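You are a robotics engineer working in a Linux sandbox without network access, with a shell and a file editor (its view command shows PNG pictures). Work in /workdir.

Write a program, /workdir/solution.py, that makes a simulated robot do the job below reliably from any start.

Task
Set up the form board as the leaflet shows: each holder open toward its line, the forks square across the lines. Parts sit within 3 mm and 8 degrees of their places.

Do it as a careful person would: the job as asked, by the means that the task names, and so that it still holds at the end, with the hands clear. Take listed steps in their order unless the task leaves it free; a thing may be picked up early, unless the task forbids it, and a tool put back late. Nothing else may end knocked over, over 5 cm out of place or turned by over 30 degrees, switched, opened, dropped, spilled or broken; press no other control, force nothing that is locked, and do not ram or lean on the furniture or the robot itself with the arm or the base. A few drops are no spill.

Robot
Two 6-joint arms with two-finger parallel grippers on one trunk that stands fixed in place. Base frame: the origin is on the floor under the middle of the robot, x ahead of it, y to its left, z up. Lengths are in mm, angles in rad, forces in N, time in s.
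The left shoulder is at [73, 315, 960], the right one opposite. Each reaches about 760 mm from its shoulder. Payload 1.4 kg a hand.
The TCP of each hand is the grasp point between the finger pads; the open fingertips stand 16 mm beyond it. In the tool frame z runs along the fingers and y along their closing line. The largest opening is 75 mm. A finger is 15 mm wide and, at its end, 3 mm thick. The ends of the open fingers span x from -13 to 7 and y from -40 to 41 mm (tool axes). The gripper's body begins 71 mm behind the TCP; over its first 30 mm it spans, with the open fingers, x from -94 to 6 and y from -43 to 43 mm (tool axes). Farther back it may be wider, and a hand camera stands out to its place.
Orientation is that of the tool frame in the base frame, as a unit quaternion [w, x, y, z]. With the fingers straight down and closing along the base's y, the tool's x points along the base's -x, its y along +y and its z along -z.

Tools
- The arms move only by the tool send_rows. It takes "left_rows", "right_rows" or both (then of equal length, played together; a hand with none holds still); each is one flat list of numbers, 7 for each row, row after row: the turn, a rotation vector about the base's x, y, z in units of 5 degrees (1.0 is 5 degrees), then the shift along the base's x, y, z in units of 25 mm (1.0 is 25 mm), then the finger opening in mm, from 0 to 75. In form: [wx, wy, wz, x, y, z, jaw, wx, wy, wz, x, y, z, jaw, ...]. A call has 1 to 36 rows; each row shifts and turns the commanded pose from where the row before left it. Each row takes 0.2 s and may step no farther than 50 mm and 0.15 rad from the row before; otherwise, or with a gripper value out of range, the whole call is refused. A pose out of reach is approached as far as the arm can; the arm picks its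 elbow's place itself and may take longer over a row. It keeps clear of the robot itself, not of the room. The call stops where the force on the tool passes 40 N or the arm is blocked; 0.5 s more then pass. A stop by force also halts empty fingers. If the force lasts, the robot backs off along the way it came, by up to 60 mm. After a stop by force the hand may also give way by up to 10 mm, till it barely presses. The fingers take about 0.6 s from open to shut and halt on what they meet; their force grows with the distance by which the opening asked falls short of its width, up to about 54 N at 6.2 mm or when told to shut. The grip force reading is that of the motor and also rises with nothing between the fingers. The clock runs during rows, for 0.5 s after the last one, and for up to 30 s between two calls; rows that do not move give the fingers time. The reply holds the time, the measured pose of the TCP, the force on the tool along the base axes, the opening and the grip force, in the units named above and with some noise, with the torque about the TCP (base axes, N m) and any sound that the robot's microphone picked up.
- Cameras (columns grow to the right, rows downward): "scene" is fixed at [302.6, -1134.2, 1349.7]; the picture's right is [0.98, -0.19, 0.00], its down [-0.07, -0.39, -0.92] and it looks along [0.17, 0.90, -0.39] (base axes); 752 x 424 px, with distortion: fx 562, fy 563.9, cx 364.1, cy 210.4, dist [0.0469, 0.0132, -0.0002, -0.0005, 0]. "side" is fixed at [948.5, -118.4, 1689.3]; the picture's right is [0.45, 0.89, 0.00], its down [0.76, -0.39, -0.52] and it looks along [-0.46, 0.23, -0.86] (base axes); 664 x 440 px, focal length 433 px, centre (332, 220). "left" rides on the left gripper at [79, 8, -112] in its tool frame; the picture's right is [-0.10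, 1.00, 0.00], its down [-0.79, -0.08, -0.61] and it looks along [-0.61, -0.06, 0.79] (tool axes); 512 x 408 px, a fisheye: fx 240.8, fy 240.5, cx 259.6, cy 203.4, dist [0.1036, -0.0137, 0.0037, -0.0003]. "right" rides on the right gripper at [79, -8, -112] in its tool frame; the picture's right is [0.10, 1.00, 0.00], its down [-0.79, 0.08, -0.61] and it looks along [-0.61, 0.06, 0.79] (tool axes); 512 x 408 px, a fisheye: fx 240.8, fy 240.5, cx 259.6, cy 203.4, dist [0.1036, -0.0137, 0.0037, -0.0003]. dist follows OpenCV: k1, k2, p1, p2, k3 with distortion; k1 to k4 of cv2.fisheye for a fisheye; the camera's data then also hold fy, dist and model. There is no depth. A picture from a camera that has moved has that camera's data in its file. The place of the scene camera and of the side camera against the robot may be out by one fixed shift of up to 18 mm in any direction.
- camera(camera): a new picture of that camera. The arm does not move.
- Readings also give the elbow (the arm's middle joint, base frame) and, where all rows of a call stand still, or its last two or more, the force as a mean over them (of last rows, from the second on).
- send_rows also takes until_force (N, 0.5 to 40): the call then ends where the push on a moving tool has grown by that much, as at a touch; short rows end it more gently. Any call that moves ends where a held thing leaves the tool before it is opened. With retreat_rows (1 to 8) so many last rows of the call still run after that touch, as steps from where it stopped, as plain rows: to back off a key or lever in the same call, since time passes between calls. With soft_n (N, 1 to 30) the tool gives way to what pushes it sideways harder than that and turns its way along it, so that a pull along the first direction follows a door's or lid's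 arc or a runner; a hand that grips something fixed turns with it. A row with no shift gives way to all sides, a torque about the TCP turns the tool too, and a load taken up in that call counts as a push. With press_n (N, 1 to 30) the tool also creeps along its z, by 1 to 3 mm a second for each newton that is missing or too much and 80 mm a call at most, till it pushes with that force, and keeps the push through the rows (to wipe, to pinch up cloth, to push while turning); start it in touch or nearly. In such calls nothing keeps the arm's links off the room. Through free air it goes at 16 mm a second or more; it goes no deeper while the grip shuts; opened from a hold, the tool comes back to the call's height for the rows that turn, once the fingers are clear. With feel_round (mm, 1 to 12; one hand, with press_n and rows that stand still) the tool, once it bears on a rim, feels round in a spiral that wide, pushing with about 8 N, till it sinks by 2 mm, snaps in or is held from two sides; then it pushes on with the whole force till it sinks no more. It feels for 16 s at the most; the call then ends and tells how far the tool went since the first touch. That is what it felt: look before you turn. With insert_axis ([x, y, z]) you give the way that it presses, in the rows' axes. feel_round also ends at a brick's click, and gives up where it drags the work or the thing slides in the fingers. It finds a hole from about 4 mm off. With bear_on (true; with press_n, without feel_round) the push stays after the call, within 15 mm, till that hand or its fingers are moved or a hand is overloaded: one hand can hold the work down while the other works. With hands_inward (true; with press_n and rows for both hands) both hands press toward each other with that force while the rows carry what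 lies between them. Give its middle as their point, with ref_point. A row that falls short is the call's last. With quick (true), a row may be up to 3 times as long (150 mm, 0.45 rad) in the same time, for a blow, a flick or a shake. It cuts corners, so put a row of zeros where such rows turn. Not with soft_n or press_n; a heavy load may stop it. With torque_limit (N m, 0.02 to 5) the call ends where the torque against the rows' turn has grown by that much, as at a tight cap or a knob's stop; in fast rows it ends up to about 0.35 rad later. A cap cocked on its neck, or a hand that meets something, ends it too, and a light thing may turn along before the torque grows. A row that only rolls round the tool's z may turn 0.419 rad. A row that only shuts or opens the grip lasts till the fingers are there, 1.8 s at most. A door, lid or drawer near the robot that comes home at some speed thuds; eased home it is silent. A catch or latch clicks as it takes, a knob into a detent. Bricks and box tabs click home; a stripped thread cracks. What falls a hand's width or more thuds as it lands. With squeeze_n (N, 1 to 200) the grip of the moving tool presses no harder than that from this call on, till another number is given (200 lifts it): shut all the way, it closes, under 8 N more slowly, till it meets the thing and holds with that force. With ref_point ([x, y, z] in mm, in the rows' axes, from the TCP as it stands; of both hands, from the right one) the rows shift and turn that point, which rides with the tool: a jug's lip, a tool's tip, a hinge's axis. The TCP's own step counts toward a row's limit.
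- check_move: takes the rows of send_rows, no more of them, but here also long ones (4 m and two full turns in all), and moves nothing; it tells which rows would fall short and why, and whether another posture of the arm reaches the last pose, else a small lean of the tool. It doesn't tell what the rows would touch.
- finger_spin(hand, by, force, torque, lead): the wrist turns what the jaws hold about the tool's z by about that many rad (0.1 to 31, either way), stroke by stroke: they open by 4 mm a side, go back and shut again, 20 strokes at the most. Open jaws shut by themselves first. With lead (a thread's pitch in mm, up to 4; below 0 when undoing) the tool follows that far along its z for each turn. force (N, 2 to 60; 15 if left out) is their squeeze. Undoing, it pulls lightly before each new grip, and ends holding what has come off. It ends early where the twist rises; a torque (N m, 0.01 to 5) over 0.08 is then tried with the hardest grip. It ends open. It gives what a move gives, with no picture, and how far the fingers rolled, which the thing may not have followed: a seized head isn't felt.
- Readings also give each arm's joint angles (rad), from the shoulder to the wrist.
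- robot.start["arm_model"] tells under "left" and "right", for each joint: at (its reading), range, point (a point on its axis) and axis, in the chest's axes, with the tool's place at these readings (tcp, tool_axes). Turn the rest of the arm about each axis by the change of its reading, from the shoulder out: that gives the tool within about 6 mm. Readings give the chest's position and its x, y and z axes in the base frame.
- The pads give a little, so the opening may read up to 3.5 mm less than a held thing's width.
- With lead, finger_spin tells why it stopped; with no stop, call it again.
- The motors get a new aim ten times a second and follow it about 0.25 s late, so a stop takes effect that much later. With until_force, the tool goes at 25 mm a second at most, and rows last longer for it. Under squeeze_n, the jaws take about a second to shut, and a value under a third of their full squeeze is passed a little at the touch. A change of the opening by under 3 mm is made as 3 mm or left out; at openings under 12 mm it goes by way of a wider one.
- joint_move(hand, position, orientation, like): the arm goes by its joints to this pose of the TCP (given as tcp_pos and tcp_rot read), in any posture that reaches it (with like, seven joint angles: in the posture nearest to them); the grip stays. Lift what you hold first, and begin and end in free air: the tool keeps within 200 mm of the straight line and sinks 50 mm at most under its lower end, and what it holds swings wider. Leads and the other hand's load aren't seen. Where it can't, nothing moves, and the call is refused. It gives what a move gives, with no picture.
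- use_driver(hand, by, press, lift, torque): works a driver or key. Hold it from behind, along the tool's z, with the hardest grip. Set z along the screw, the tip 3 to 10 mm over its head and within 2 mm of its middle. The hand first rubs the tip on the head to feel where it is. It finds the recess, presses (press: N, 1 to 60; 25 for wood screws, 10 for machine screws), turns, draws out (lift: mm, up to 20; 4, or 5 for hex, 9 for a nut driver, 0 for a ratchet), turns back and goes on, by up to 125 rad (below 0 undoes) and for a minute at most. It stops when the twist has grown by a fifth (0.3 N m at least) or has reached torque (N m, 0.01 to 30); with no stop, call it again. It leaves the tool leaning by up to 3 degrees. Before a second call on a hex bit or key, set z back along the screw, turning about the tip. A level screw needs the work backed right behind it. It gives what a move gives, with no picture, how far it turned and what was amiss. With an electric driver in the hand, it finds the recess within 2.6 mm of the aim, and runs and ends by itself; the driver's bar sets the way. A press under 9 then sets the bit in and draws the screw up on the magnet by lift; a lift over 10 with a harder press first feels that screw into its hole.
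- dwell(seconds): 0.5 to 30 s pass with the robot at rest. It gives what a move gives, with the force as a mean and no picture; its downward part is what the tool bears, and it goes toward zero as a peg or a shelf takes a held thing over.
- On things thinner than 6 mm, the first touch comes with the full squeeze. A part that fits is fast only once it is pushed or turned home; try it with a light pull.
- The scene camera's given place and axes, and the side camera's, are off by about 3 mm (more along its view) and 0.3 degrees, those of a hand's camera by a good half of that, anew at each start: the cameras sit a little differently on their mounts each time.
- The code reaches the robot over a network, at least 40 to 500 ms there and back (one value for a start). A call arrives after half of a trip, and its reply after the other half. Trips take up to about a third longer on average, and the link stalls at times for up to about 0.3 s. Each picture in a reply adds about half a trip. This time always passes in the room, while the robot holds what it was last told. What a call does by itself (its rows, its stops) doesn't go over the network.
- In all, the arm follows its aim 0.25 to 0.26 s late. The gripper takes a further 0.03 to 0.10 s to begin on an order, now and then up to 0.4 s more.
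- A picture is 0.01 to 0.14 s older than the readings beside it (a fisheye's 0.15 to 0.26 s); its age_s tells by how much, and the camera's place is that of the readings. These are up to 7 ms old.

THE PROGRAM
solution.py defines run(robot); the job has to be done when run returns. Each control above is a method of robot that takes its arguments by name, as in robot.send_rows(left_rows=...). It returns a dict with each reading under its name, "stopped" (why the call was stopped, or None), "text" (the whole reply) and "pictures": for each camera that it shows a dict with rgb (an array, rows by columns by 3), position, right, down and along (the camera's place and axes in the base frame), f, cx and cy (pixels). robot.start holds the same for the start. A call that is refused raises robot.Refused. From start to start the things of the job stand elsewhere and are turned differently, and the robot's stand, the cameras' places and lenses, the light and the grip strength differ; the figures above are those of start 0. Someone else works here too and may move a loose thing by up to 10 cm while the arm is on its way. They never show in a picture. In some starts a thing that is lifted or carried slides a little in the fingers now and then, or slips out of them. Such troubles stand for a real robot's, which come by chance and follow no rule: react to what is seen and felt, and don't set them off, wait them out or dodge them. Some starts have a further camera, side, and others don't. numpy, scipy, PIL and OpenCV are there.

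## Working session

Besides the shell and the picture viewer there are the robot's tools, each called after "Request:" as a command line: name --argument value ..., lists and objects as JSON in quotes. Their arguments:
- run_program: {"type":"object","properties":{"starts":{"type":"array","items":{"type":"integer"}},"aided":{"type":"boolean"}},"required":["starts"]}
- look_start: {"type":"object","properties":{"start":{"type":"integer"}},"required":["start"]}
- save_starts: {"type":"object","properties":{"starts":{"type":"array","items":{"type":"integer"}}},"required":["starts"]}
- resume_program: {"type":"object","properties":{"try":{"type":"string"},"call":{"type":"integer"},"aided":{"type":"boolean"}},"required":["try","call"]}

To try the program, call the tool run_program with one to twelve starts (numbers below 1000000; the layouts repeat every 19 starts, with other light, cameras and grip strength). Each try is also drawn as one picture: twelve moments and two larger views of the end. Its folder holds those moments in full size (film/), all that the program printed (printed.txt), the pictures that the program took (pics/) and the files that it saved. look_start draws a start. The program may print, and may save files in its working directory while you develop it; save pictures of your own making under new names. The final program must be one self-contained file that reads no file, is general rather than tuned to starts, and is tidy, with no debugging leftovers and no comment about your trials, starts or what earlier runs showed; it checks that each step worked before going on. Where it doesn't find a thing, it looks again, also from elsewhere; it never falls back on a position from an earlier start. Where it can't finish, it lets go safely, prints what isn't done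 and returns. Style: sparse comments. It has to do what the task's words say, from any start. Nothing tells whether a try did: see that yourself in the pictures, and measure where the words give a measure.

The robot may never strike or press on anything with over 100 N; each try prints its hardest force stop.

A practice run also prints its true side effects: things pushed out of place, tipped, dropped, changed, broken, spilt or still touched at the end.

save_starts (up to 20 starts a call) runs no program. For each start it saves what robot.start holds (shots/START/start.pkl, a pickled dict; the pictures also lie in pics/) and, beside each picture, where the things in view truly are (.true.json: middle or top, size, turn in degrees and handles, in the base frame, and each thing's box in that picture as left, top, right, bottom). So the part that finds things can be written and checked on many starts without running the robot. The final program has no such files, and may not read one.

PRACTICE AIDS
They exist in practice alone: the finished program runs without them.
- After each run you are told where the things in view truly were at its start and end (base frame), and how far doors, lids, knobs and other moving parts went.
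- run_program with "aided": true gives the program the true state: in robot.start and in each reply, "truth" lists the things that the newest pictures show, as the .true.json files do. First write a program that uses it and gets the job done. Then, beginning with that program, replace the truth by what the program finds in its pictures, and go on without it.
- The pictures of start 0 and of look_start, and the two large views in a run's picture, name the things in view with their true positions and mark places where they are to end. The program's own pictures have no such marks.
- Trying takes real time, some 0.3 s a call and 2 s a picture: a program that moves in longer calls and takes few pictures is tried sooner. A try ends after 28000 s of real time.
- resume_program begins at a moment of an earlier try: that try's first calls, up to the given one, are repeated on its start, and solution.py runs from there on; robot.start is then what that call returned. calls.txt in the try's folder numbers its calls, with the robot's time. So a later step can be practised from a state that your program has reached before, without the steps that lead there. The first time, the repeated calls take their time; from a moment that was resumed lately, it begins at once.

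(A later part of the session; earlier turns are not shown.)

```bash
cd /workdir; cat src/90_job*; cat src/80_handling*
```

```text
# ---------------------------------------------------------------- the job

class Job(Handler):
    def open_places(self):
        return [(colour, T) for colour, T in PLACES if not any(sits(p, colour, T) for p in self.parts)]

    def clearing(self, spots, keep):
        """A step that takes a loose part away from the spots."""
        def gap(T):
            return norm((T[:3, 3] - spots)[:, :2]).min()

        for part in sorted((p for p in self.loose() if p not in keep and gap(p.T) < 110), key=lambda p: gap(p.T))[:3]:
            ground = self.ground(part)
            picks = self.picks(part, ground)
            steps = [step._replace(cost=step.cost + extra + moves) for T, extra, moves in self.waysides(part, ground, 60)
                     if gap(T) > 120 for step in [self.best_step(part, picks, T, ground)] if np.isfinite(step.cost)]
            if steps:
                return min(steps, key=lambda s: s.cost)

    def advance(self, colour, goal):
        """Makes one move towards filling a place; False if none is found."""
        if not self.loose(colour):
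            self.search(colour)
            return bool(self.loose(colour))
        self.inspect([p for p in self.loose(colour) if p.fit.views < 2])
        parts = self.loose(colour)
        if not parts:
            return True
        if not any(self.graspable(p) for p in parts) and any(p.drags < 10 and self.drag(p) for p in parts):
            return True
        step = self.plan(parts, goal)
        if step is None:
            hemmed = [p.centre for p in parts if self.picks(p, self.station)]
            if not any(self.is_free(p.model, goal, self.ground(p), 1.5) for p in parts):
                step = self.clearing([goal[:3, 3]], [])
            elif hemmed:
                step = self.clearing([goal[:3, 3]] + hemmed, parts)
            goal = None
        self.log_step(colour, goal, step)  #dev
        if step is None:
            self.failed_poses = []
            self.inspect(parts)
            return False
        self.fetch(step)
        if self.hold:
            self.deliver(step.target, goal)
        return True

    def recover(self, goal):
        """Gets back into free air after a stop or a drop."""
        if self.hold and self.hold.arm.width < 4:
            self.forget(self.hold.part, self.hold.arm.tool[:3, 3], next(self.numbers))
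            self.hold = None
        for arm in self.arms:
            if not arm.parked:
                self.rise(arm, UP)
                if not self.hold:
                    self.look(arm)
        if self.hold:
            self.look_at_hold("missed")
            self.deliver(None, goal)

    def guarded(self, action, *arguments, goal=None):
        """Does something; after a stop or a drop it recovers and returns None."""
        for attempt in range(6):
            try:
                return self.recover(goal if attempt == 1 else None) if attempt else action(*arguments)
            except (Stopped, Dropped, np.linalg.LinAlgError) as trouble:
                self.log('TROUBLE', attempt, repr(trouble))  #dev
                reason = trouble
        raise Unfinished(f"the arm did not get free: {reason}")

    def fill(self, colour, goal):
        idle, self.failed_poses = 0, []
        for _ in range(14):
            if idle >= 2 or any(sits(p, colour, goal) for p in self.parts):
                break
            idle += self.guarded(self.advance, colour, goal, goal=goal) is False

    def work(self):
        self.find_board()
        self.guarded(self.survey, self.bench_points(), 1.1, 6)
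        self.take_stock()
        self.log_stock()  #dev
        for colour in STOCK:
            if self.missing(colour) > 0:
                self.guarded(self.search, colour)
        self.guarded(self.inspect, [p for p in self.parts if p.fit.lead < CLEAR_LEAD])
        for _ in range(3):
            for colour, goal in sorted(self.open_places(), key=lambda p: (list(STOCK).index(p[0]), -p[1][0, 3])):
                self.fill(colour, goal)
            self.guarded(self.inspect, [p for p in self.parts if BOARD.distance(p.centre * (1, 1, 0)) <= 0])
            self.log_stock()  #dev
            if not self.open_places():
                break

    def stow(self):
        if self.hold:
            self.let_go()
        for arm in self.busiest_first():
            self.park(arm)

    def finish(self):
        for _ in range(3):
            self.guarded(self.stow)


def run(robot):
    job = Job(robot)
    for stage in (job.work, job.finish):
        try:
            stage()
        except Exception as reason:
            job.log(__import__('traceback').format_exc())  #dev
            print("Stopped early:", repr(reason))
    for colour, T in job.open_places():
        print(f"Not done: the {colour} {MODELS[colour].kind} at ({T[0, 3]:.0f}, {T[1, 3]:.0f}) on the board")


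# ---------------------------------------------------------------- the part in the fingers

def straightened(model, H, grasp):
    """A part's pose in the hand once the fingers have shut on it."""
    H = model.nearest(H, inv(grasp))
    H = moved_about(H, model.centre, np.r_[rotvec(align(H[:3, :3] @ grasp[:3, 1], (0, 1, 0))), 0, 0, 0])
    return shift((0, -carry(H, grasp[:3, 3])[1], 0)) @ H


# when a held part is looked at: how freely its pose follows the picture, and how much better a slid pose must match
LOOKS = {"gripped": (1.0, 0.25), "carried": (0.3, 0.2), "missed": (1.0, 0.04)}


def fit_in_hand(patch, H, freedom, resting, random):
    """A held part's pose if it has stayed near H and if it has slid, and how much better the second matches."""
    model, view = patch.model, patch.view
    tool, y = view.tool, np.array([0, 1.0, 0])
    sight = unit((carry(H, model.centre) - view.mount[:3, 3]) * (1, 0, 1))

    def spread(askew, *ways):
        return np.diag(np.square([askew, 1e-3, askew, 0.1, 0.8, 0.1])) + sum(np.outer(w, w) for w in ways)

    def shifts(along, across):
        return np.r_[0, 0, 0, along * sight], np.r_[0, 0, 0, across * np.cross(sight, y)]

    def change(poses, start, covariance):
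        moves = carry(poses, model.centre) - carry(start, model.centre)
        steps = np.concatenate([rotvec(poses[..., :3, :3] @ start[:3, :3].T), moves], -1)
        return steps @ np.linalg.inv(np.linalg.cholesky(covariance)).T

    def refined(start, covariance):
        def pulls(T):
            tip = carry(T, -PIN_LENGTH * UP)
            rows = np.linalg.solve(np.linalg.cholesky(covariance), np.kron(np.eye(2), tool[:3, :3].T))
            touch = resting * np.r_[np.cross(tip - carry(T, model.centre), UP), UP, -0.7 - tip[2]]
            return np.vstack([np.c_[rows, -change(inv(tool) @ T, start, covariance)], touch])
        return inv(tool) @ polish([patch], tool @ start, np.diag(np.repeat([0.1, 5.0], 3) ** 2), pulls)[0]

    def best(seeds, covariance, steps, counts):
        def score(poses, coarse=0):
            return match([patch], tool @ poses, coarse) - 0.03 * np.log1p(norm(change(poses, H, covariance)) ** 2 / 2)
        found, values = climb(score, seeds, model.centre, np.array(steps), random, counts, 2)
        return found[0], values[0]

    pivot = np.r_[y, np.cross(y, carry(H, model.centre) - PAD_MIDDLE)]
    sink = np.r_[0, 0, 0, tool[2, :3] * (1, 0, 1)]
    flips = H @ model.lookalikes
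    flips = flips[np.abs(flips[:, 1, :3] @ H[1, :3]) > 0.9] if model.symmetry else flips
    slides = random.normal(size=(500, 3)) * random.uniform(0, 2, (500, 1)) * (0.3, 4, 1)
    slides = slides @ np.array([np.r_[y, 0, 0, 0], sink, np.r_[0, 0, 0, np.cross(y, sink[3:])]])
    slides = moved_about(H, carry(inv(H), PAD_MIDDLE), slides)
    slid, gain = best(np.concatenate([flips, slides]), spread(0.02, 0.1 * pivot, 3 * sink, *shifts(0.8, 1.5)),
                      (0.015, 0.08, 0.015, 1.5, 0.6, 1.5), (40, 20, 10, 5, 3, 2, 2))
    gain -= best(np.tile(H, (4, 1, 1)), spread(0.015, 0.015 * pivot, *shifts(0.8, 1)),
                 (0.015, 0.015, 0.015, 0.7, 0.8, 0.7), (4, 4, 3, 2, 2))[1]
    stayed = refined(H, spread(0.015, 0.015 * pivot, *shifts(0.8, 1.5)) * freedom ** 2)
    return stayed, refined(slid, spread(0.04, 0.04 * pivot, *shifts(1.0, 2))), gain


# ---------------------------------------------------------------- picking and placing

class Dropped(Exception):
    pass


# a try at a hole: how far aside along the camera's view, how far back against the last skid on the board,
# then the heights and radii of the circles on the way down
NARROW, WIDE = ((17, 9, 3, -4), (1, 3, 3, 0.5)), ((17, 8, 4, 0, -4, -4), (0, 2, 4, 6, 3, 0))
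TRIES = [(0, 0, NARROW), (0, 0, WIDE), (0, 3, NARROW), (4, 2, NARROW), (-4, 2, NARROW), (8, 2, WIDE), (-8, 2, WIDE)]


class Handler(Planner):
    def above(self, arm, tool, way, jaw):
        """The lowest posture on the way up from a tool pose that is in free air."""
        q = arm.solve(shift(way * np.arange(25, 116, 10.0)[:, None]) @ tool)
        q = q[np.logical_and.accumulate(joint_room(q) > 0.005)]
        if not len(q):
            return arm.solve(tool)
        return q[np.minimum(self.room(arm, q, self.ground(), jaw, self.load(arm), arm.partner.home), 14).argmax()]

    def rise(self, arm, way):
        q = self.above(arm, arm.tool, way, arm.width)
        if np.isfinite(q).all():
            arm.glide(arm.links(q)[0])

    def opening_at(self, arm, tool, width, ground, picking):
        """The opening to use at a tool pose, or None if there is no room there or on the way down to it."""
        cost, opening = self.strain(arm, tool[None], np.array([width]), ground, picking, True)
        way = shift(way_up(tool) * np.arange(10, 61, 10.0)[:, None]) @ tool
        if np.isfinite(cost[0]) and ground.room(carry(way, np.vstack([finger_points(opening[0]), BODY_POINTS]))).min() > 0:
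            return opening[0]
        self.failed_poses.append((arm, tool))
        self.log('no room at tool pose', cost)  #dev

    def check_hold(self):
        if self.hold.arm.width < 4:
            raise Dropped

    def look_at_hold(self, when, resting=False):
        """Measures how the part lies in the fingers; resting, its pin stands on the board."""
        self.check_hold()
        arm, part, H = self.hold
        model, view = part.model, self.picture(arm)
        self.read_views([view])
        patch = Patch(view, carry(view.tool @ H, model.centre), model.reach + 20, part.colour, self.things())
        freedom, margin = LOOKS[when]
        stayed, slid, gain = fit_in_hand(patch, H, freedom, resting, self.random)
        self.hold = Hold(arm, part, slid if gain > margin else stayed)
        self.log_hold(view, patch, H, when, slid, gain)  #dev
        view.evidence.cover(view, model, view.tool @ self.hold.H)
        if view.sure:
            self.review(view)

    def lies_as_planned(self, arm, part):
        """Looks at a part from close by; whether it is still about where it was."""
        planned = part.T
        self.look(arm)
        if part in self.parts:
            self.refit(part, search=part.fit.lead < CLEAR_LEAD)
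            self.log_part('before pick', part)  #dev
        return part in self.loose() and np.all(np.less(part.model.apart(part.T, planned), (10, 0.3)))

    def fetch(self, step):
        """Grips the part and lifts it; nothing is held afterwards if the step has to be planned anew."""
        arm, part, model, planned = step.arm, step.part, step.part.model, step.part.T
        if not self.go(arm, self.above(arm, step.pick, way_up(step.pick), step.opening), step.opening):
            self.log('no way to the pick')  #dev
            return self.failed_poses.append((arm, step.pick))
        if not self.lies_as_planned(arm, part):
            return
        tool = model.nearest(part.T, planned) @ inv(planned) @ step.pick
        opening = self.opening_at(arm, tool, span(model, inv(part.T) @ tool), self.ground(part), True)
        if opening is None:
            return
        way = way_up(tool)
        arm.glide(shift(way * max(way @ (arm.tool - tool)[:3, 3] - 10, 10)) @ tool, tool, jaw=opening, speed=70)
        arm.settle(tool, PAD_MIDDLE, 1.2, 2)
        H = straightened(model, inv(arm.tool) @ part.T, step.grasp)
        self.log('at grasp', untwist(inv(tool) @ arm.tool) * np.repeat([57.3, 1], 3), 'opening %.0f' % opening)  #dev
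        arm.grip(0)
        grasps = grasps_of(model)
        width = grasps.widths[norm((grasps.tools - step.grasp).reshape(-1, 16)).argmin()]
        self.log('gripped', arm.width, 'of', width)  #dev
        if not width - 5 < arm.width < width + {POST: 7, HOLDER: 0.4}.get(model, 2.5):
            part.failures += 1
            self.failed_poses.append((arm, tool))
            return self.release(arm, part, opening, False)
        self.hold, part.T = Hold(arm, part, H), None
        self.look_at_hold("gripped")
        self.rise(arm, UP)
        self.check_hold()

    def drag(self, part):
        """Draws a part that is too far off to be gripped well; False if there is no way to."""
        arm, tools = self.plan_drag(part) or (None, None)
        self.log('=== DRAG', part.colour, part.centre, arm and (tools[-1] - tools[0])[:3, 3], arm and tools[0, :3].ravel())  #dev
        if arm is None or not self.go(arm, self.above(arm, tools[0], UP, 0), 0):
            return False
        planned = part.centre
        if not self.lies_as_planned(arm, part):
            return True
        tools = shift((part.centre - planned) * (1, 1, 0)) @ tools
        part.drags += 1
        arm.glide(shift(UP * 5) @ tools[0], speed=50)
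        arm.settle(shift(UP * 5) @ tools[0], 15 * UP, 1.5, 2)
        with contextlib.suppress(Stopped):
            arm.stroke(tools, 6.0)
        way = (carry(arm.tool, 15 * UP) - carry(tools[0], 15 * UP)) * (1, 1, 0)
        self.log('dragged', way, arm.force)  #dev
        part.T, part.since, part.failures = shift(0.9 * way) @ part.T, next(self.numbers), 0
        self.rise(arm, UP)
        self.inspect([part])
        return True

    def release(self, arm, part, opening, seated):
        """Opens the fingers, takes them off the part and looks at it."""
        arm.grip(opening)
        if arm.width < opening - 4:
            arm.grip(opening + 4)
        self.hold, part.since = None, next(self.numbers)
        self.rise(arm, way_up(arm.tool))
        self.look(arm)
        if part in self.parts:
            self.refit(part)
            self.log_part('released', part)  #dev
            if not seated or hole_of(part.model, part.T) is None or part.fit.value < 0.1:
                self.inspect([part])

    def tool_for(self, target):
        """The nearest tool pose that has the held part at the target."""
        arm, part, H = self.hold
        return part.model.nearest(target, arm.tool @ H) @ inv(H)

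    def height(self):
        return (self.hold.arm.tool @ self.hold.H)[2, 3]

    def insert(self, target):
        """Lowers the pins into their holes in small circles, and tries again where they meet the board."""
        arm, skid = self.hold.arm, np.zeros(3)
        for aside, back, (heights, radii) in TRIES:
            first = self.tool_for(target)
            tool = shift(aside * unit((first[:3, :3] @ arm.given_mount[:3, 2]) * (1, 1, 0)) - back * unit(skid)) @ first
            way = shift(UP * np.array(heights)[:, None]) @ tool
            arm.glide(shift(UP * max(self.height() - PIN_LENGTH - 12, 2)) @ way[0], way[0], speed=60)
            arm.settle(way[0], carry(self.hold.H, -PIN_LENGTH * UP), 1.5, 2)
            self.log('over', carry(arm.tool @ self.hold.H, -PIN_LENGTH * UP) - target[:3, 3])  #dev
            arm.wiggle(way, radii)
            skid = (arm.tool - tool)[:3, 3] * (1, 1, 0)
            self.log('down', carry(arm.tool @ self.hold.H, np.zeros(3)) - target[:3, 3], arm.force)  #dev
            if 3 < self.height() < 10.5:
                arm.wiggle(shift(-UP * np.array([[4], [10], [12], [4]])) @ first, (0, 3, 3, 0))
                self.log('pushed', carry(arm.tool @ self.hold.H, np.zeros(3)) - target[:3, 3], arm.force)  #dev
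            self.check_hold()
            if self.height() > 4.5:
                self.look_at_hold("missed", resting=self.height() > 10.5)
            if self.height() < 6:
                return True
            arm.glide(shift(UP * (PIN_LENGTH + 8 - self.height())) @ arm.tool, speed=40, free=False)
            if angle(self.tool_for(target)[:3, 2], first[:3, 2]) > 0.12:
                return None
        return False

    def set_down(self, target):
        """Puts the held part at the target. True: done; None: to be planned anew; False: the pins would not go in."""
        arm, part, H = self.hold
        model, seat = part.model, hole_of(part.model, target) is not None
        cost, tools, _ = self.options(arm, model, target, inv(H)[None], self.ground(), False)
        if not np.isfinite(cost[0]) or not self.go(arm, self.above(arm, tools[0], UP, arm.width), 0):
            self.log('no way to the place', cost)  #dev
            return self.failed_poses.extend((arm, T @ inv(H)) for T in (spins(model, target) if model.symmetry else tools @ H))
        self.look_at_hold("carried")
        tool = self.tool_for(target)
        opening = self.opening_at(arm, tool, span(model, inv(self.hold.H)), self.ground(), False)
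        if opening is None or not self.is_free(model, target, self.ground(), 1.5) or angle(tool[:3, 2], tools[0, :3, 2]) > 0.25:
            return None
        if seat:
            done = self.insert(target)
            if not done:
                self.rise(arm, UP)
                return done
        else:
            arm.glide(shift(UP * 15) @ tool, shift(UP * 5) @ tool, speed=60)
            arm.glide(shift(-UP * 2.5) @ tool, speed=25, free=False)
        self.check_hold()
        part.T = target
        self.release(arm, part, opening, seat)
        return True

    def anywhere(self):
        """A pose in which the held part just touches free ground, however it is turned."""
        arm, part, H = self.hold
        T = arm.links(self.postures(arm, 900))[0] @ H
        P = carry(T, part.model.few_points)
        T = shift(-UP * (P[..., 2] - self.station.top(P)).min(1)[:, None]) @ T
        T = T[(np.abs(T[:, :3, 3]) < (120, 470, 70)).all(1) & ((self.station.top(T[:, :3, 3]) < -10) | (part.model is not NEST))]
        cost = self.strain(arm, T @ inv(H), np.full(len(T), span(part.model, inv(H))), self.ground(), False)[0]
        room = self.ground().room(T[:, None, :3, 3] * (1, 1, 0) + 40 * SIGHTS[::8] * (1, 1, 0) + 12 * UP).min(1, initial=9)
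        order = np.argsort(cost - 0.3 * room)
        return next((T[k] for k in order if np.isfinite(cost[k]) and self.is_free(part.model, T[k], self.ground(), 12)), None)

    def deliver(self, target, goal):
        """Gets the held part out of the hand: at the target, else on its way to the goal, else anywhere."""
        part = self.hold.part
        for attempt in range(9):
            if attempt or target is None:
                step = self.plan([part], goal, self.hold) if attempt < 5 and goal is not None else None
                target = step.target if step else self.anywhere()
                self.log('replanned', None if target is None else target[:3, 3], step and step.cost)  #dev
            done = None if target is None else self.set_down(target)
            if done:
                part.relays += target is not goal
                return
            if done is False:
                part.failures += 1
                goal = None
        self.let_go()

    def let_go(self):
        """Lowers the held part onto what is below it and opens the fingers."""
        arm, part, H = self.hold
        P = carry(arm.tool, np.vstack([self.load(arm), finger_points(arm.width), BODY_POINTS]))
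        arm.glide(shift(-UP * np.clip((P[:, 2] - self.ground().top(P)).min(), 0, 250)) @ arm.tool, speed=50, free=False)
        part.T = arm.tool @ H
        self.release(arm, part, arm.width + 14, False)
```

```bash
cd /workdir; cat src/50_finding*; cat src/60_workplace*
```

```text
# ---------------------------------------------------------------- what the pixels speak for

# hue, its leeway, and the least saturation
HUES = {"red": (1, 9, 0.44), "orange": (23, 8, 0.44), "yellow": (51, 10, 0.44), "green": (126, 13, 0.33), "blue": (230, 16, 0.44)}


def ramp(x, a, b):
    return np.clip((x - a) / (b - a), 0, 1)


def disc(r):
    return cv2.getStructuringElement(cv2.MORPH_ELLIPSE, (2 * r + 1, 2 * r + 1))


def shrunk(mask, r):
    return cv2.erode(mask.astype(np.uint8), disc(r)) > 0


class Evidence:
    """Per pixel, from -100 to 100, how much it speaks for each colour being there instead of the bare station."""

    def __init__(self, view, solids, balls):
        lens, eye = view.lens, view.T[:3, 3].astype(np.float32)
        rays = (lens.grid[::2, ::2] @ view.T[:3, :3].T).astype(np.float32)
        hits = np.array([s.hit(eye, rays) for s in solids])
        far = np.minimum(hits.min(0), FAR)
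        tag = np.where(far < FAR, np.array([s.tag for s in solids])[hits.argmin(0)], "")
        for ball in balls - eye:
            covered = (rays @ ball > np.sqrt(max(ball @ ball - 65 ** 2, 1))) & (far > norm(ball))
            far[covered], tag[covered] = norm(ball), "arm"
        P = eye + rays * far[..., None]
        slack = int(np.clip(1.5 + 1.5 * np.sqrt(np.trace(view.doubt(carry(view.T, 250 * UP))[3:, 3:])), 2, 6))
        inside = lens.inside(np.stack(np.meshgrid(*map(np.arange, lens.size)), -1))
        free = inside & (view.hand == FAR)
        bench = lens.full((tag == "bench") & (P[..., 2] > TABLE - 1) & (np.abs(P[..., :2] - (120, 0)) < (320, 675)).all(-1))
        top = ((tag == "board") | (tag == "rack")) & (P[..., 2] > -0.1)
        ink = sample(INK, (P[..., :2] + INK_ORIGIN)[..., ::-1]) < slack * far / lens.focal[0]
        self.bench, top = shrunk(bench & free, slack), shrunk(lens.full(top) & free, slack)
        self.plain, self.printed = top & ~lens.full(ink), top & lens.full(ink)
        self.open = lens.full(np.isin(tag, ("bench", "board", "rack", ""))) & free
        self.front = np.where(inside, np.minimum(lens.full(far), view.hand), 0).astype(np.uint16)

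        whites = view.arm.whites or [np.full(3, view.white)]
        hue, saturation, value = cv2.split(cv2.cvtColor(view.rgb / np.median(whites, 0).astype(np.float32), cv2.COLOR_RGB2HSV))
        lit = ramp(value, 0.03, 0.09)
        member = {c: ramp(saturation, s, s + 0.16) * ramp(np.abs((hue - h + 180) % 360 - 180), w + 6, w)
                  for c, (h, w, s) in HUES.items()}
        maps = {c: lit * (2 * m - 1) for c, m in member.items()}
        maps["mat"] = ramp(saturation, 0.14, 0.24) * ramp(np.abs(hue - 162), 28, 18) * lit
        neutral = np.maximum(ramp(saturation, 0.25, 0.13), ramp(saturation * value, 0.05, 0.025))
        shade, wide_shade = (1 - value / (cv2.morphologyEx(value, cv2.MORPH_CLOSE, np.ones((n, n))) + 0.01) for n in (17, 49))

        def against_ground(could_be, on_top, on_ink=0.0):
            sure = np.where(self.bench, 1, np.where(self.plain, on_top, on_ink * top))
            return could_be * (1 + sure) - 1

        maps["white"] = against_ground(neutral * np.maximum(ramp(value, 0.14, 0.3), ~self.bench), 0)
        maps["white or shadow"] = against_ground(neutral * ramp(value, 0.14, 0.3), 0.9 * ramp(wide_shade, 0.07, 0.2) - 0.2)
        maps["black"] = against_ground(neutral * ramp(value, 0.38, 0.24), 1, 0.6)
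        maps["steel"] = against_ground(np.maximum(neutral * (0.7 + 0.3 * ramp(value, 0.1, 0.2)), 0.6 * ramp(value, 0.25, 0.15)),
                                       1.7 * ramp(shade, 0.08, 0.26) - 0.7)
        maps["bore"] = 2 * ramp(shade, 0.15, 0.45) * ramp(value, 0.6, 0.4) - 1
        self.maps = {c: (100 * m).astype(np.int8) for c, m in maps.items()}

    def hints(self, colour):
        return self.maps["white or shadow" if colour == "white" else colour]

    def cover(self, view, model, T):
        """Leaves out what a held part hides."""
        hidden = np.zeros(self.front.shape, np.uint8)
        cv2.fillConvexPoly(hidden, cv2.convexHull(view.project(carry(T, model.hull)).astype(np.int32)), 1)
        hidden = ~shrunk(hidden == 0, 6)
        self.front[hidden], self.open[hidden] = 0, False


class Patch:
    """A straightened cut-out of a picture round a point, on which poses of one part are scored."""

    def __init__(self, view, centre, radius, colour, things):
        self.view, self.colour, self.model = view, colour, MODELS[colour]
        self.eye, evidence = view.T[:3, 3], view.evidence
        to = centre - self.eye
        self.frame = pose(align(view.T[:3, 2], unit(to)) @ view.T[:3, :3], self.eye)
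        self.focal = min(1.1 * view.lens.focal[0], 1.3 * norm(to))
        self.half = int(self.focal * radius / norm(to)) + 2
        xy = np.moveaxis(np.mgrid[-self.half:self.half + 1, -self.half:self.half + 1][::-1], 0, -1) / self.focal
        local = unit(np.dstack([xy, np.ones(xy.shape[:2])]))
        rays = local @ self.frame[:3, :3].T
        uv = view.lens.project(rays @ view.T[:3, :3]).astype(np.float32)

        def cut(image, how=cv2.INTER_LINEAR):
            return cv2.remap(image.astype(np.float32), uv, None, how)

        front, taken = cut(evidence.front, cv2.INTER_NEAREST), np.zeros(xy.shape[:2], bool)
        for model, T in things:
            near = norm(np.cross(rays, carry(T, model.middle) - self.eye)) < model.radius
            if near.any():
                there = depth(model.solids, carry(inv(T), self.eye), rays[near] @ T[:3, :3])
                front[near] = np.minimum(front[near], there)
                taken[near] |= np.isfinite(there) & (model is self.model or colour in ("white", "black"))
        front[[0, -1]] = front[:, [0, -1]] = 0
        self.front = (cv2.erode(front, np.ones((2, 2))) * local[..., 2] + 2.5).astype(np.float32).ravel()
        taken = ~shrunk(~taken, 2)
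        maps = np.array([cut(evidence.maps[c]) / 100 for c in (colour, "steel", "bore")])
        maps = np.where(taken, np.minimum(maps, 0), maps)
        beside_colour = ramp(cv2.dilate(maps[0], disc(2)), 0, 0.6)
        if colour in HUES:
            # the steel mirrors the part's colour
            maps[1] = np.maximum(maps[1], beside_colour * (1.1 - 0.5 * maps[0]) - 1)

        self.image = view.rgb
        image = np.log(cut(self.image) + 40)
        if colour == "white":
            image, own = 1.6 * image - 1.3 * cv2.GaussianBlur(image, (0, 0), 2.5), 1 - cut(evidence.printed)
        else:
            own = cut(evidence.bench | evidence.plain) * (0.5 if colour in HUES else 1)
            own = np.maximum(own, beside_colour)
        gx, gy = (cv2.Sobel(image, cv2.CV_32F, *d) / 8 for d in ((1, 0), (0, 1)))
        field = np.dstack([(gy * gy - gx * gx).mean(2), -2 * (gx * gy).mean(2)])
        size = np.sqrt(norm(field)) + 1e-6
        weight = ramp(size, 0.006, 0.04) * (size / cv2.dilate(size, np.ones((3, 3)))) ** 1.5
        field *= (weight * (0.3 + 0.7 * own) * ~taken / size ** 2)[..., None]
        self.maps = [np.ravel([cv2.GaussianBlur(m, (0, 0), s) for m in maps]) for s in (0.5, 1.3)]
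        self.fields = [(cv2.GaussianBlur(field, (0, 0), s) * gain).reshape(-1, 2) for s, gain in ((0.7, 1.2), (1.8, 1.7))]
        self.worth = min((240 / norm(to)) ** 2, 1.3)

    def measure(self, T, coarse=0):
        """Per pose: the evidence inside the outline, that of the edges, and how much of the part is in sight."""
        t, side = self.model.templates, 2 * self.half + 1
        M = (inv(self.frame) @ T).astype(np.float32)
        R, p = np.swapaxes(M[:, :3, :3], 1, 2), M[:, None, :3, 3]
        k = (-(R @ (M[:, :3, :3] @ self.model.middle + M[:, :3, 3])[..., None])[..., 0] @ SIGHTS.T).argmax(1)

        def place(P):
            X = P @ R + p
            xy = X[..., :2] / np.maximum(X[..., 2:], 1)
            at = np.clip(xy * np.float32(self.focal) + np.float32(self.half + 0.5), 0, side - 1).astype(np.int32)
            index = at[..., 1] * side + at[..., 0]
            return xy, index, X[..., 2] < self.front[index]

        _, index, seen = place(t.spots[k])
        area = t.areas[k] * seen
        inside = (area * self.maps[coarse][index + t.tags[k] * side * side]).sum(1)
        xy, index, seen = place(t.points[k])
        along = t.along[k] @ R
        dx, dy = (along[..., i] - along[..., 2] * xy[..., i] for i in (0, 1))
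        length, field = np.hypot(dx, dy) + 1e-9, self.fields[coarse][index]
        match = np.maximum((field[..., 0] * (dx * dx - dy * dy) + field[..., 1] * 2 * dx * dy) / length, 0)
        edges = ((match - 0.2 * length) * seen * t.weights[k]).sum(1)
        return inside * self.model.boost[0], edges * self.model.boost[1], area.sum(1) / t.areas[k].sum(1)


def match(patches, T, coarse=0):
    total = sum(p.worth * (inside + 0.6 * edges) for p in patches for inside, edges, _ in [p.measure(T, coarse)])
    return total / sum(p.worth for p in patches)


# ---------------------------------------------------------------- fitting a part's pose

def support_gap(model, T, solids):
    """How far the part is above what could bear it; below zero it is sunk in."""
    P = carry(T, model.few_points)
    gap = distance(solids, P)
    sunk = (gap < 0) & (P[..., 2] > -17) & (model.few_points[:, 2] < -0.5)
    if sunk.any():
        gap[sunk] = np.maximum(gap[sunk], 6 - HOLES.query(P[sunk][:, :2], distance_upper_bound=20)[0])
    return gap.min(-1)


def moved_about(T, centre, step):
    """Poses turned about a point of theirs and shifted, both in the outer frame's axes."""
    R, at = rot(step[..., :3]) @ T[..., :3, :3], carry(T, centre) + step[..., 3:]
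    return pose(R, at - R @ centre)


def climb(score, T, centre, spread, random, counts, coarse_rounds, brood=14):
    """Improves the best poses by shrinking random steps; score takes poses and whether the search is still coarse."""
    value = score(T, 1)
    for k, count in enumerate(counts):
        T = T[np.argsort(-value)[:count]]
        steps = random.normal(size=(len(T), brood + 2 * k, 6)) * spread * 0.75 ** k
        steps *= random.random(steps.shape) < 0.6
        steps[:, 0] = 0
        tried = moved_about(T[:, None], centre, steps)
        values = score(tried.reshape(-1, 4, 4), int(k < coarse_rounds)).reshape(len(T), -1)
        T, value = tried[np.arange(len(T)), values.argmax(1)], values.max(1)
    order = np.argsort(-value)
    return T[order], value[order]


def distinct(model, T, count):
    kept = [0]
    for k in range(1, len(T)):
        if len(kept) < count and model.apart(T[kept], T[k])[1].min() > 0.45:
            kept.append(k)
    return kept


def edge_pulls(patch, T, reach):
    """Least-squares rows that pull the part's edges onto the picture's, for a step as in moved_about."""
    view, model = patch.view, patch.model
    edge = model.outline(carry(inv(T), patch.eye))
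    X = carry(inv(patch.frame) @ T, edge.points)
    at = np.clip(X[:, :2] / X[:, 2:] * patch.focal + patch.half + 0.5, 0, 2 * patch.half).astype(int)
    seen = X[:, 2] < patch.front[at @ (1, 2 * patch.half + 1)] - 1
    W, along = carry(T, edge.points[seen]), edge.along[seen] @ T[:3, :3].T
    uv = view.project(W)
    tangent = view.project(W + along) - uv
    n = unit(tangent)[:, ::-1] * (1, -1)
    steps = np.arange(-reach - 1, reach + 1.1, 0.5)
    profile = sample(patch.image, uv[:, None] + steps[:, None] * n[:, None])
    slope = norm(profile[:, 2:] - profile[:, :-2])
    offset, height, _ = peak(slope * np.exp(-0.3 * (steps[1:-1] / reach) ** 2), steps[1:-1])
    good = height > 4
    weight = (ramp(height, 2, 14) * np.sqrt(np.minimum(norm(tangent) / 4, 1)) * (0.6 + 0.4 * edge.rim[seen]))[good]
    W, uv, n, offset = W[good], uv[good], n[good], offset[good]
    slopes = np.stack([((view.project(W + 0.01 * d) - uv) * n).sum(1) / 0.01 for d in np.eye(3)], 1)
    rows = np.c_[np.cross(W - carry(T, model.centre), slopes), slopes, offset]
    return rows * (weight / 0.6 / (1 + (offset / (0.5 * reach)) ** 2))[:, None]


def polish(patches, T, prior, pulls=None):
    """Fits the edges to below a pixel. prior is the covariance of T; pulls gives further rows for a pose."""
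    model, start, root = patches[0].model, T, np.linalg.inv(np.linalg.cholesky(prior))
    for reach in (2.5, 2, 2, 1.5, 1.5):
        gone = np.r_[rotvec(T[:3, :3] @ start[:3, :3].T), carry(T, model.centre) - carry(start, model.centre)]
        rows = [np.c_[root, -root @ gone]] + ([pulls(T)] if pulls else [])
        for patch in patches:
            reduced = np.linalg.qr(np.vstack([edge_pulls(patch, T, reach), np.zeros((7, 7))]), mode="r")[:6]
            centre = carry(T, model.centre)
            sight = np.r_[0, 0, 0, unit(centre - patch.eye)] * 0.012 * norm(centre - patch.eye)
            noise = np.diag([1e-4] * 3 + [0.02] * 3) + np.outer(sight, sight)
            if patch is not patches[-1]:
                noise += patch.view.doubt(centre) + patches[-1].view.doubt(centre)
            rows.append(np.linalg.solve(np.linalg.cholesky(np.eye(6) + reduced[:, :6] @ noise @ reduced[:, :6].T), reduced))
        A = np.vstack(rows)
        covariance = np.linalg.inv(A[:, :6].T @ A[:, :6])
        T = moved_about(T, model.centre, covariance @ A[:, :6].T @ A[:, 6])
    return T, covariance


def hole_of(model, T):
    """The pose in which the part would sit if its pins are in holes now, else None."""
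    tips = carry(T, model.pins - PIN_LENGTH * UP)
    gap, k = HOLES.query(tips[:, :2])
    if gap.max() > 5 or tips[:, 2].max() > -5 or T[2, 2] < 0.95 or len(set(k)) < len(k):
        return None
    holes = HOLE_MARKS[k] * (1, 1, 0)
    way = holes[1] - holes[0] if len(k) > 1 else T[:3, 0]
    return pose(rot(UP * np.arctan2(way[1], way[0])), holes.mean(0))


def resting_pulls(model, solids):
    """Rows for polish that keep a part on what bears it, or in its holes."""
    def pulls(T):
        seat, lever = hole_of(model, T), T[:3, 3] - carry(T, model.centre)
        rows, lean = [], np.cross(T[:3, 2], UP)
        if seat is not None:
            rows += [np.r_[np.cross(lever, d), d, d @ (seat - T)[:3, 3]] / s for d, s in zip(np.eye(3), (0.5, 0.5, 3))]
        else:
            gap = support_gap(model, T, solids)
            rows.append(np.r_[0, 0, 0, UP, -gap] / (0.7 + 0.25 * gap ** 2))
        if seat is not None or T[2, 2] > np.cos(0.14):
            spread = 0.008 if seat is not None else 0.006 + 2 * lean @ lean
            rows += [np.r_[d, 0, 0, 0, d @ lean] / spread for d in np.eye(3)[:2]]
        return np.array(rows)
    return pulls


def seeds_near(model, centre, random, count=1500):
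    R = Rotation.random(count, random_state=random).as_matrix()
    R[::5] = rot(UP * random.uniform(0, 2 * PI, (len(R[::5]), 1)))
    scatter = 7 if model in (POST, NEST) else 4
    seeds = [pose(R, centre + random.normal(size=(count, 3)) * scatter - R @ model.centre)]
    if len(model.pins) == 1:
        yaws = rot(UP * np.arange(0, PI, 0.15 if model.symmetry else 9)[:, None])
        seeds += [pose(yaws, (*HOLES.data[k], 0)) for k in HOLES.query_ball_point(centre[:2], 25)]
    return np.concatenate(seeds + [T[None] for _, T in PLACES if norm(T[:2, 3] - centre[:2]) < 25])


def blobs(view, colour):
    """Rays through the middles of the patches of a colour, and how far the station lies behind them."""
    hints = view.evidence.hints(colour)
    mask = cv2.morphologyEx(((hints > 25) & view.evidence.open).astype(np.uint8), cv2.MORPH_CLOSE, disc(1))
    count, labels, _, middles = cv2.connectedComponentsWithStats(cv2.morphologyEx(mask, cv2.MORPH_OPEN, disc(1)))
    pixels = np.bincount(labels[hints > 62], minlength=count)
    rays, eye = view.rays(middles[1:]), view.T[:3, 3]
    reach = eye[2] / np.maximum(-rays[:, 2], 1e-3)
    area = pixels[1:] * (reach / view.lens.focal[0]) ** 2
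    keep = (reach < 520) & (area > (50 if colour == "black" else 110)) & (area < 9000)
    return rays[keep], reach[keep]

# ---------------------------------------------------------------- getting about and looking

class Unfinished(Exception):
    pass


class Workplace:
    """The arms and what is known of the bench."""

    def __init__(self, robot):
        self.robot = robot
        self.arms = [Arm(robot, "right"), Arm(robot, "left")]
        self.arms[0].partner, self.arms[1].partner = self.arms[::-1]
        self.parts, self.views, self.failed_poses, self.leaflet, self.hold = [], [], [], None, None
        self.solids, self.station, self.grounds = [], None, {}
        self.random, self.numbers = np.random.default_rng(1), itertools.count()

    def set_station(self):
        arm = self.arms[0]
        self.solids = [BENCH] + STATION + [SHOULDER_PLATE.moved(arm.root(arm.x) @ shift(-arm.root_in_base))]
        self.solids += [] if self.leaflet is None else [LEAFLET.moved(self.leaflet)]
        self.station = Ground([([s], np.eye(4)) for s in self.solids])
        self.grounds = {}

    def things(self, without=None):
        return [(p.model, p.T) for p in self.parts if p is not without and p.T is not None]

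    def ground(self, without=None):
        things = self.things(without)
        key = b"".join(T.tobytes() for _, T in things)
        if key not in self.grounds:
            self.grounds = dict(list(self.grounds.items())[-1:])
            self.grounds[key] = Ground([(m.solids, T) for m, T in things], self.station)
        return self.grounds[key]

    def room(self, arm, q, ground, jaw, load=None, other=None):
        """The least room that the arm has in postures q, with a load given as points in the tool's frame."""
        tool, links = arm.links(q)
        near = finger_points(jaw) if load is None else np.vstack([finger_points(jaw), load])
        room = np.minimum(ground.room(carry(tool, near)).min(-1), ground.room(carry(tool, BODY_POINTS)).min(-1) - 4)
        room = np.min([room, ground.link_room(links[..., 5:, :]).min(-1), arm.own_room(q)], axis=0)
        bulk = arm.bulk(q)
        if self.leaflet is None:
            room = np.minimum(room, LEAFLET_ZONE.distance(bulk).min(-1) - 45)
        there = arm.partner.bulk(arm.partner.q if other is None else other)
        return np.minimum(room, norm(bulk[..., None, :] - there).min((-1, -2)) - 105)

    def postures(self, arm, count, heights=(95, 230)):
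        """Random postures with the hand over the bench, fingers roughly down."""
        u = self.random.uniform
        n = 6 * count
        yaw, reach = u(-1.5, 1.5, n), np.sqrt(u(140 ** 2, 560 ** 2, n))
        R = rot(UP * yaw[:, None]) @ rot(np.c_[u(-0.5, 0.5, n), u(-0.8, 0.35, n), np.zeros(n)])
        R = R @ rot(UP * u(-1.8, 1.8, (n, 1))) @ FINGERS_DOWN
        p = arm.root(arm.x)[:3, 3] * (1, 1, 0) + np.c_[reach * np.cos(yaw), reach * np.sin(yaw), u(*heights, n)]
        q = arm.solve(pose(R, p), rough=True)
        return q[(joint_room(q) > 0.12) & (p[:, 0] > (-150 if self.hold else -260))][:count]

    def load(self, arm):
        if self.hold and self.hold.arm is arm:
            return carry(self.hold.H, self.hold.part.model.few_points)

    def route(self, arm, goal, jaw, widening):
        """Postures that lead to the goal through free air, or None. Away from the ends the room has to widen."""
        ground, load, jaw = self.ground(), self.load(arm), max(jaw, arm.width)
        ends = np.array([arm.q, goal])
        tools, need = arm.links(ends)[0], self.room(arm, ends, ground, jaw, load) - 1

        def free(q):
            from_ends = norm(arm.links(q)[0][:, None, :3, 3] - tools[:, :3, 3])
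            return self.room(arm, q, ground, jaw, load) >= np.minimum((need + widening * from_ends).min(1), 14)

        @functools.cache
        def passable(a, b):
            q = np.linspace(nodes[a], nodes[b], int(np.abs(nodes[b] - nodes[a]).max() / 0.025) + 2)
            return free(q[::6]).all() and free(q).all()

        nodes = ends
        if passable(0, 1):
            return [goal]
        slants = np.vstack([[UP] * 3, unit(self.random.normal(size=(45, 3)) * (1, 1, 0) + UP)])
        lifted = arm.solve(shift(slants * np.resize([30, 70, 120], (48, 1)))[:, None] @ tools, rough=True)
        near = ends + self.random.normal(size=(60, 2, 6)) * (0.2, 0.3, 0.3, 0.3, 0.3, 0.3)
        via = np.vstack([*lifted, *near, self.postures(arm, 150, (110, 300))])
        via = via[joint_room(via) > 0.03]
        nodes = np.vstack([ends, via[free(via)]])
        length = 0.25 + norm((nodes[:, None] - nodes) * (1, 1, 1, 0.6, 0.5, 0.3)) ** 1.2
        for _ in range(500):
            onward, path = dijkstra(length, indices=1, return_predecessors=True)[1], [0]
            while onward[path[-1]] >= 0:
                path.append(onward[path[-1]])
            blocked = next((leg for leg in zip(path, path[1:]) if not passable(*leg)), None)
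            if blocked is None:
                return list(nodes[path[1:]]) or None
            length[blocked] = length[blocked[::-1]] = np.inf

    def move(self, arm, goal, jaw):
        """Takes an arm to a posture; whether it got there."""
        for widening in (0.1, 0.05, 0.02, 0.02) if np.isfinite(goal).all() else ():
            stops = self.route(arm, goal, jaw, widening)
            if stops:
                with contextlib.suppress(OutOfReach):
                    arm.travel(stops, jaw=jaw)
                if arm.is_at(goal):
                    return True
        return False

    def go(self, arm, goal, jaw):
        self.park(arm.partner)
        return self.move(arm, goal, jaw)

    def park(self, arm):
        if not arm.parked and not self.move(arm, arm.home, arm.jaw):
            raise Stopped(f"the {arm.name} arm has no free way back")

    def busiest_first(self):
        return sorted(self.arms, key=lambda arm: -np.abs(arm.q - arm.home).max())

    def picture(self, arm, reply=None):
        view = arm.look(self.things(), self.hold and (self.hold.part.model, self.hold.H), reply)
        view.balls, view.number = arm.partner.bulk(arm.partner.q), next(self.numbers)
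        self.log_view(view)  #dev
        if view.sure and not self.hold:
            self.views = self.views[-44:] + [view]
        return view

    def find_board(self):
        """Finds the board in a start picture, or else from postures high over the bench."""
        tries = [(arm, None) for arm in self.arms]
        tries += [(arm, (r, yaw)) for arm in self.arms for r in (300, 380) for yaw in (0.8, 0.4, 1.1)]
        for arm, where in tries:
            if where:
                arm.partner.travel([arm.partner.home])
                R = rot(-UP * arm.side * where[1])
                arm.travel([inverse(arm.side, pose(R @ rot((0, -0.2, 0)) @ FINGERS_DOWN, R @ (where[0], 0, 20)))])
            if self.picture(arm, None if where else self.robot.start).placed:
                arm.partner.adopt(arm)
                return self.set_station()
        raise Unfinished("the board was not found")
```

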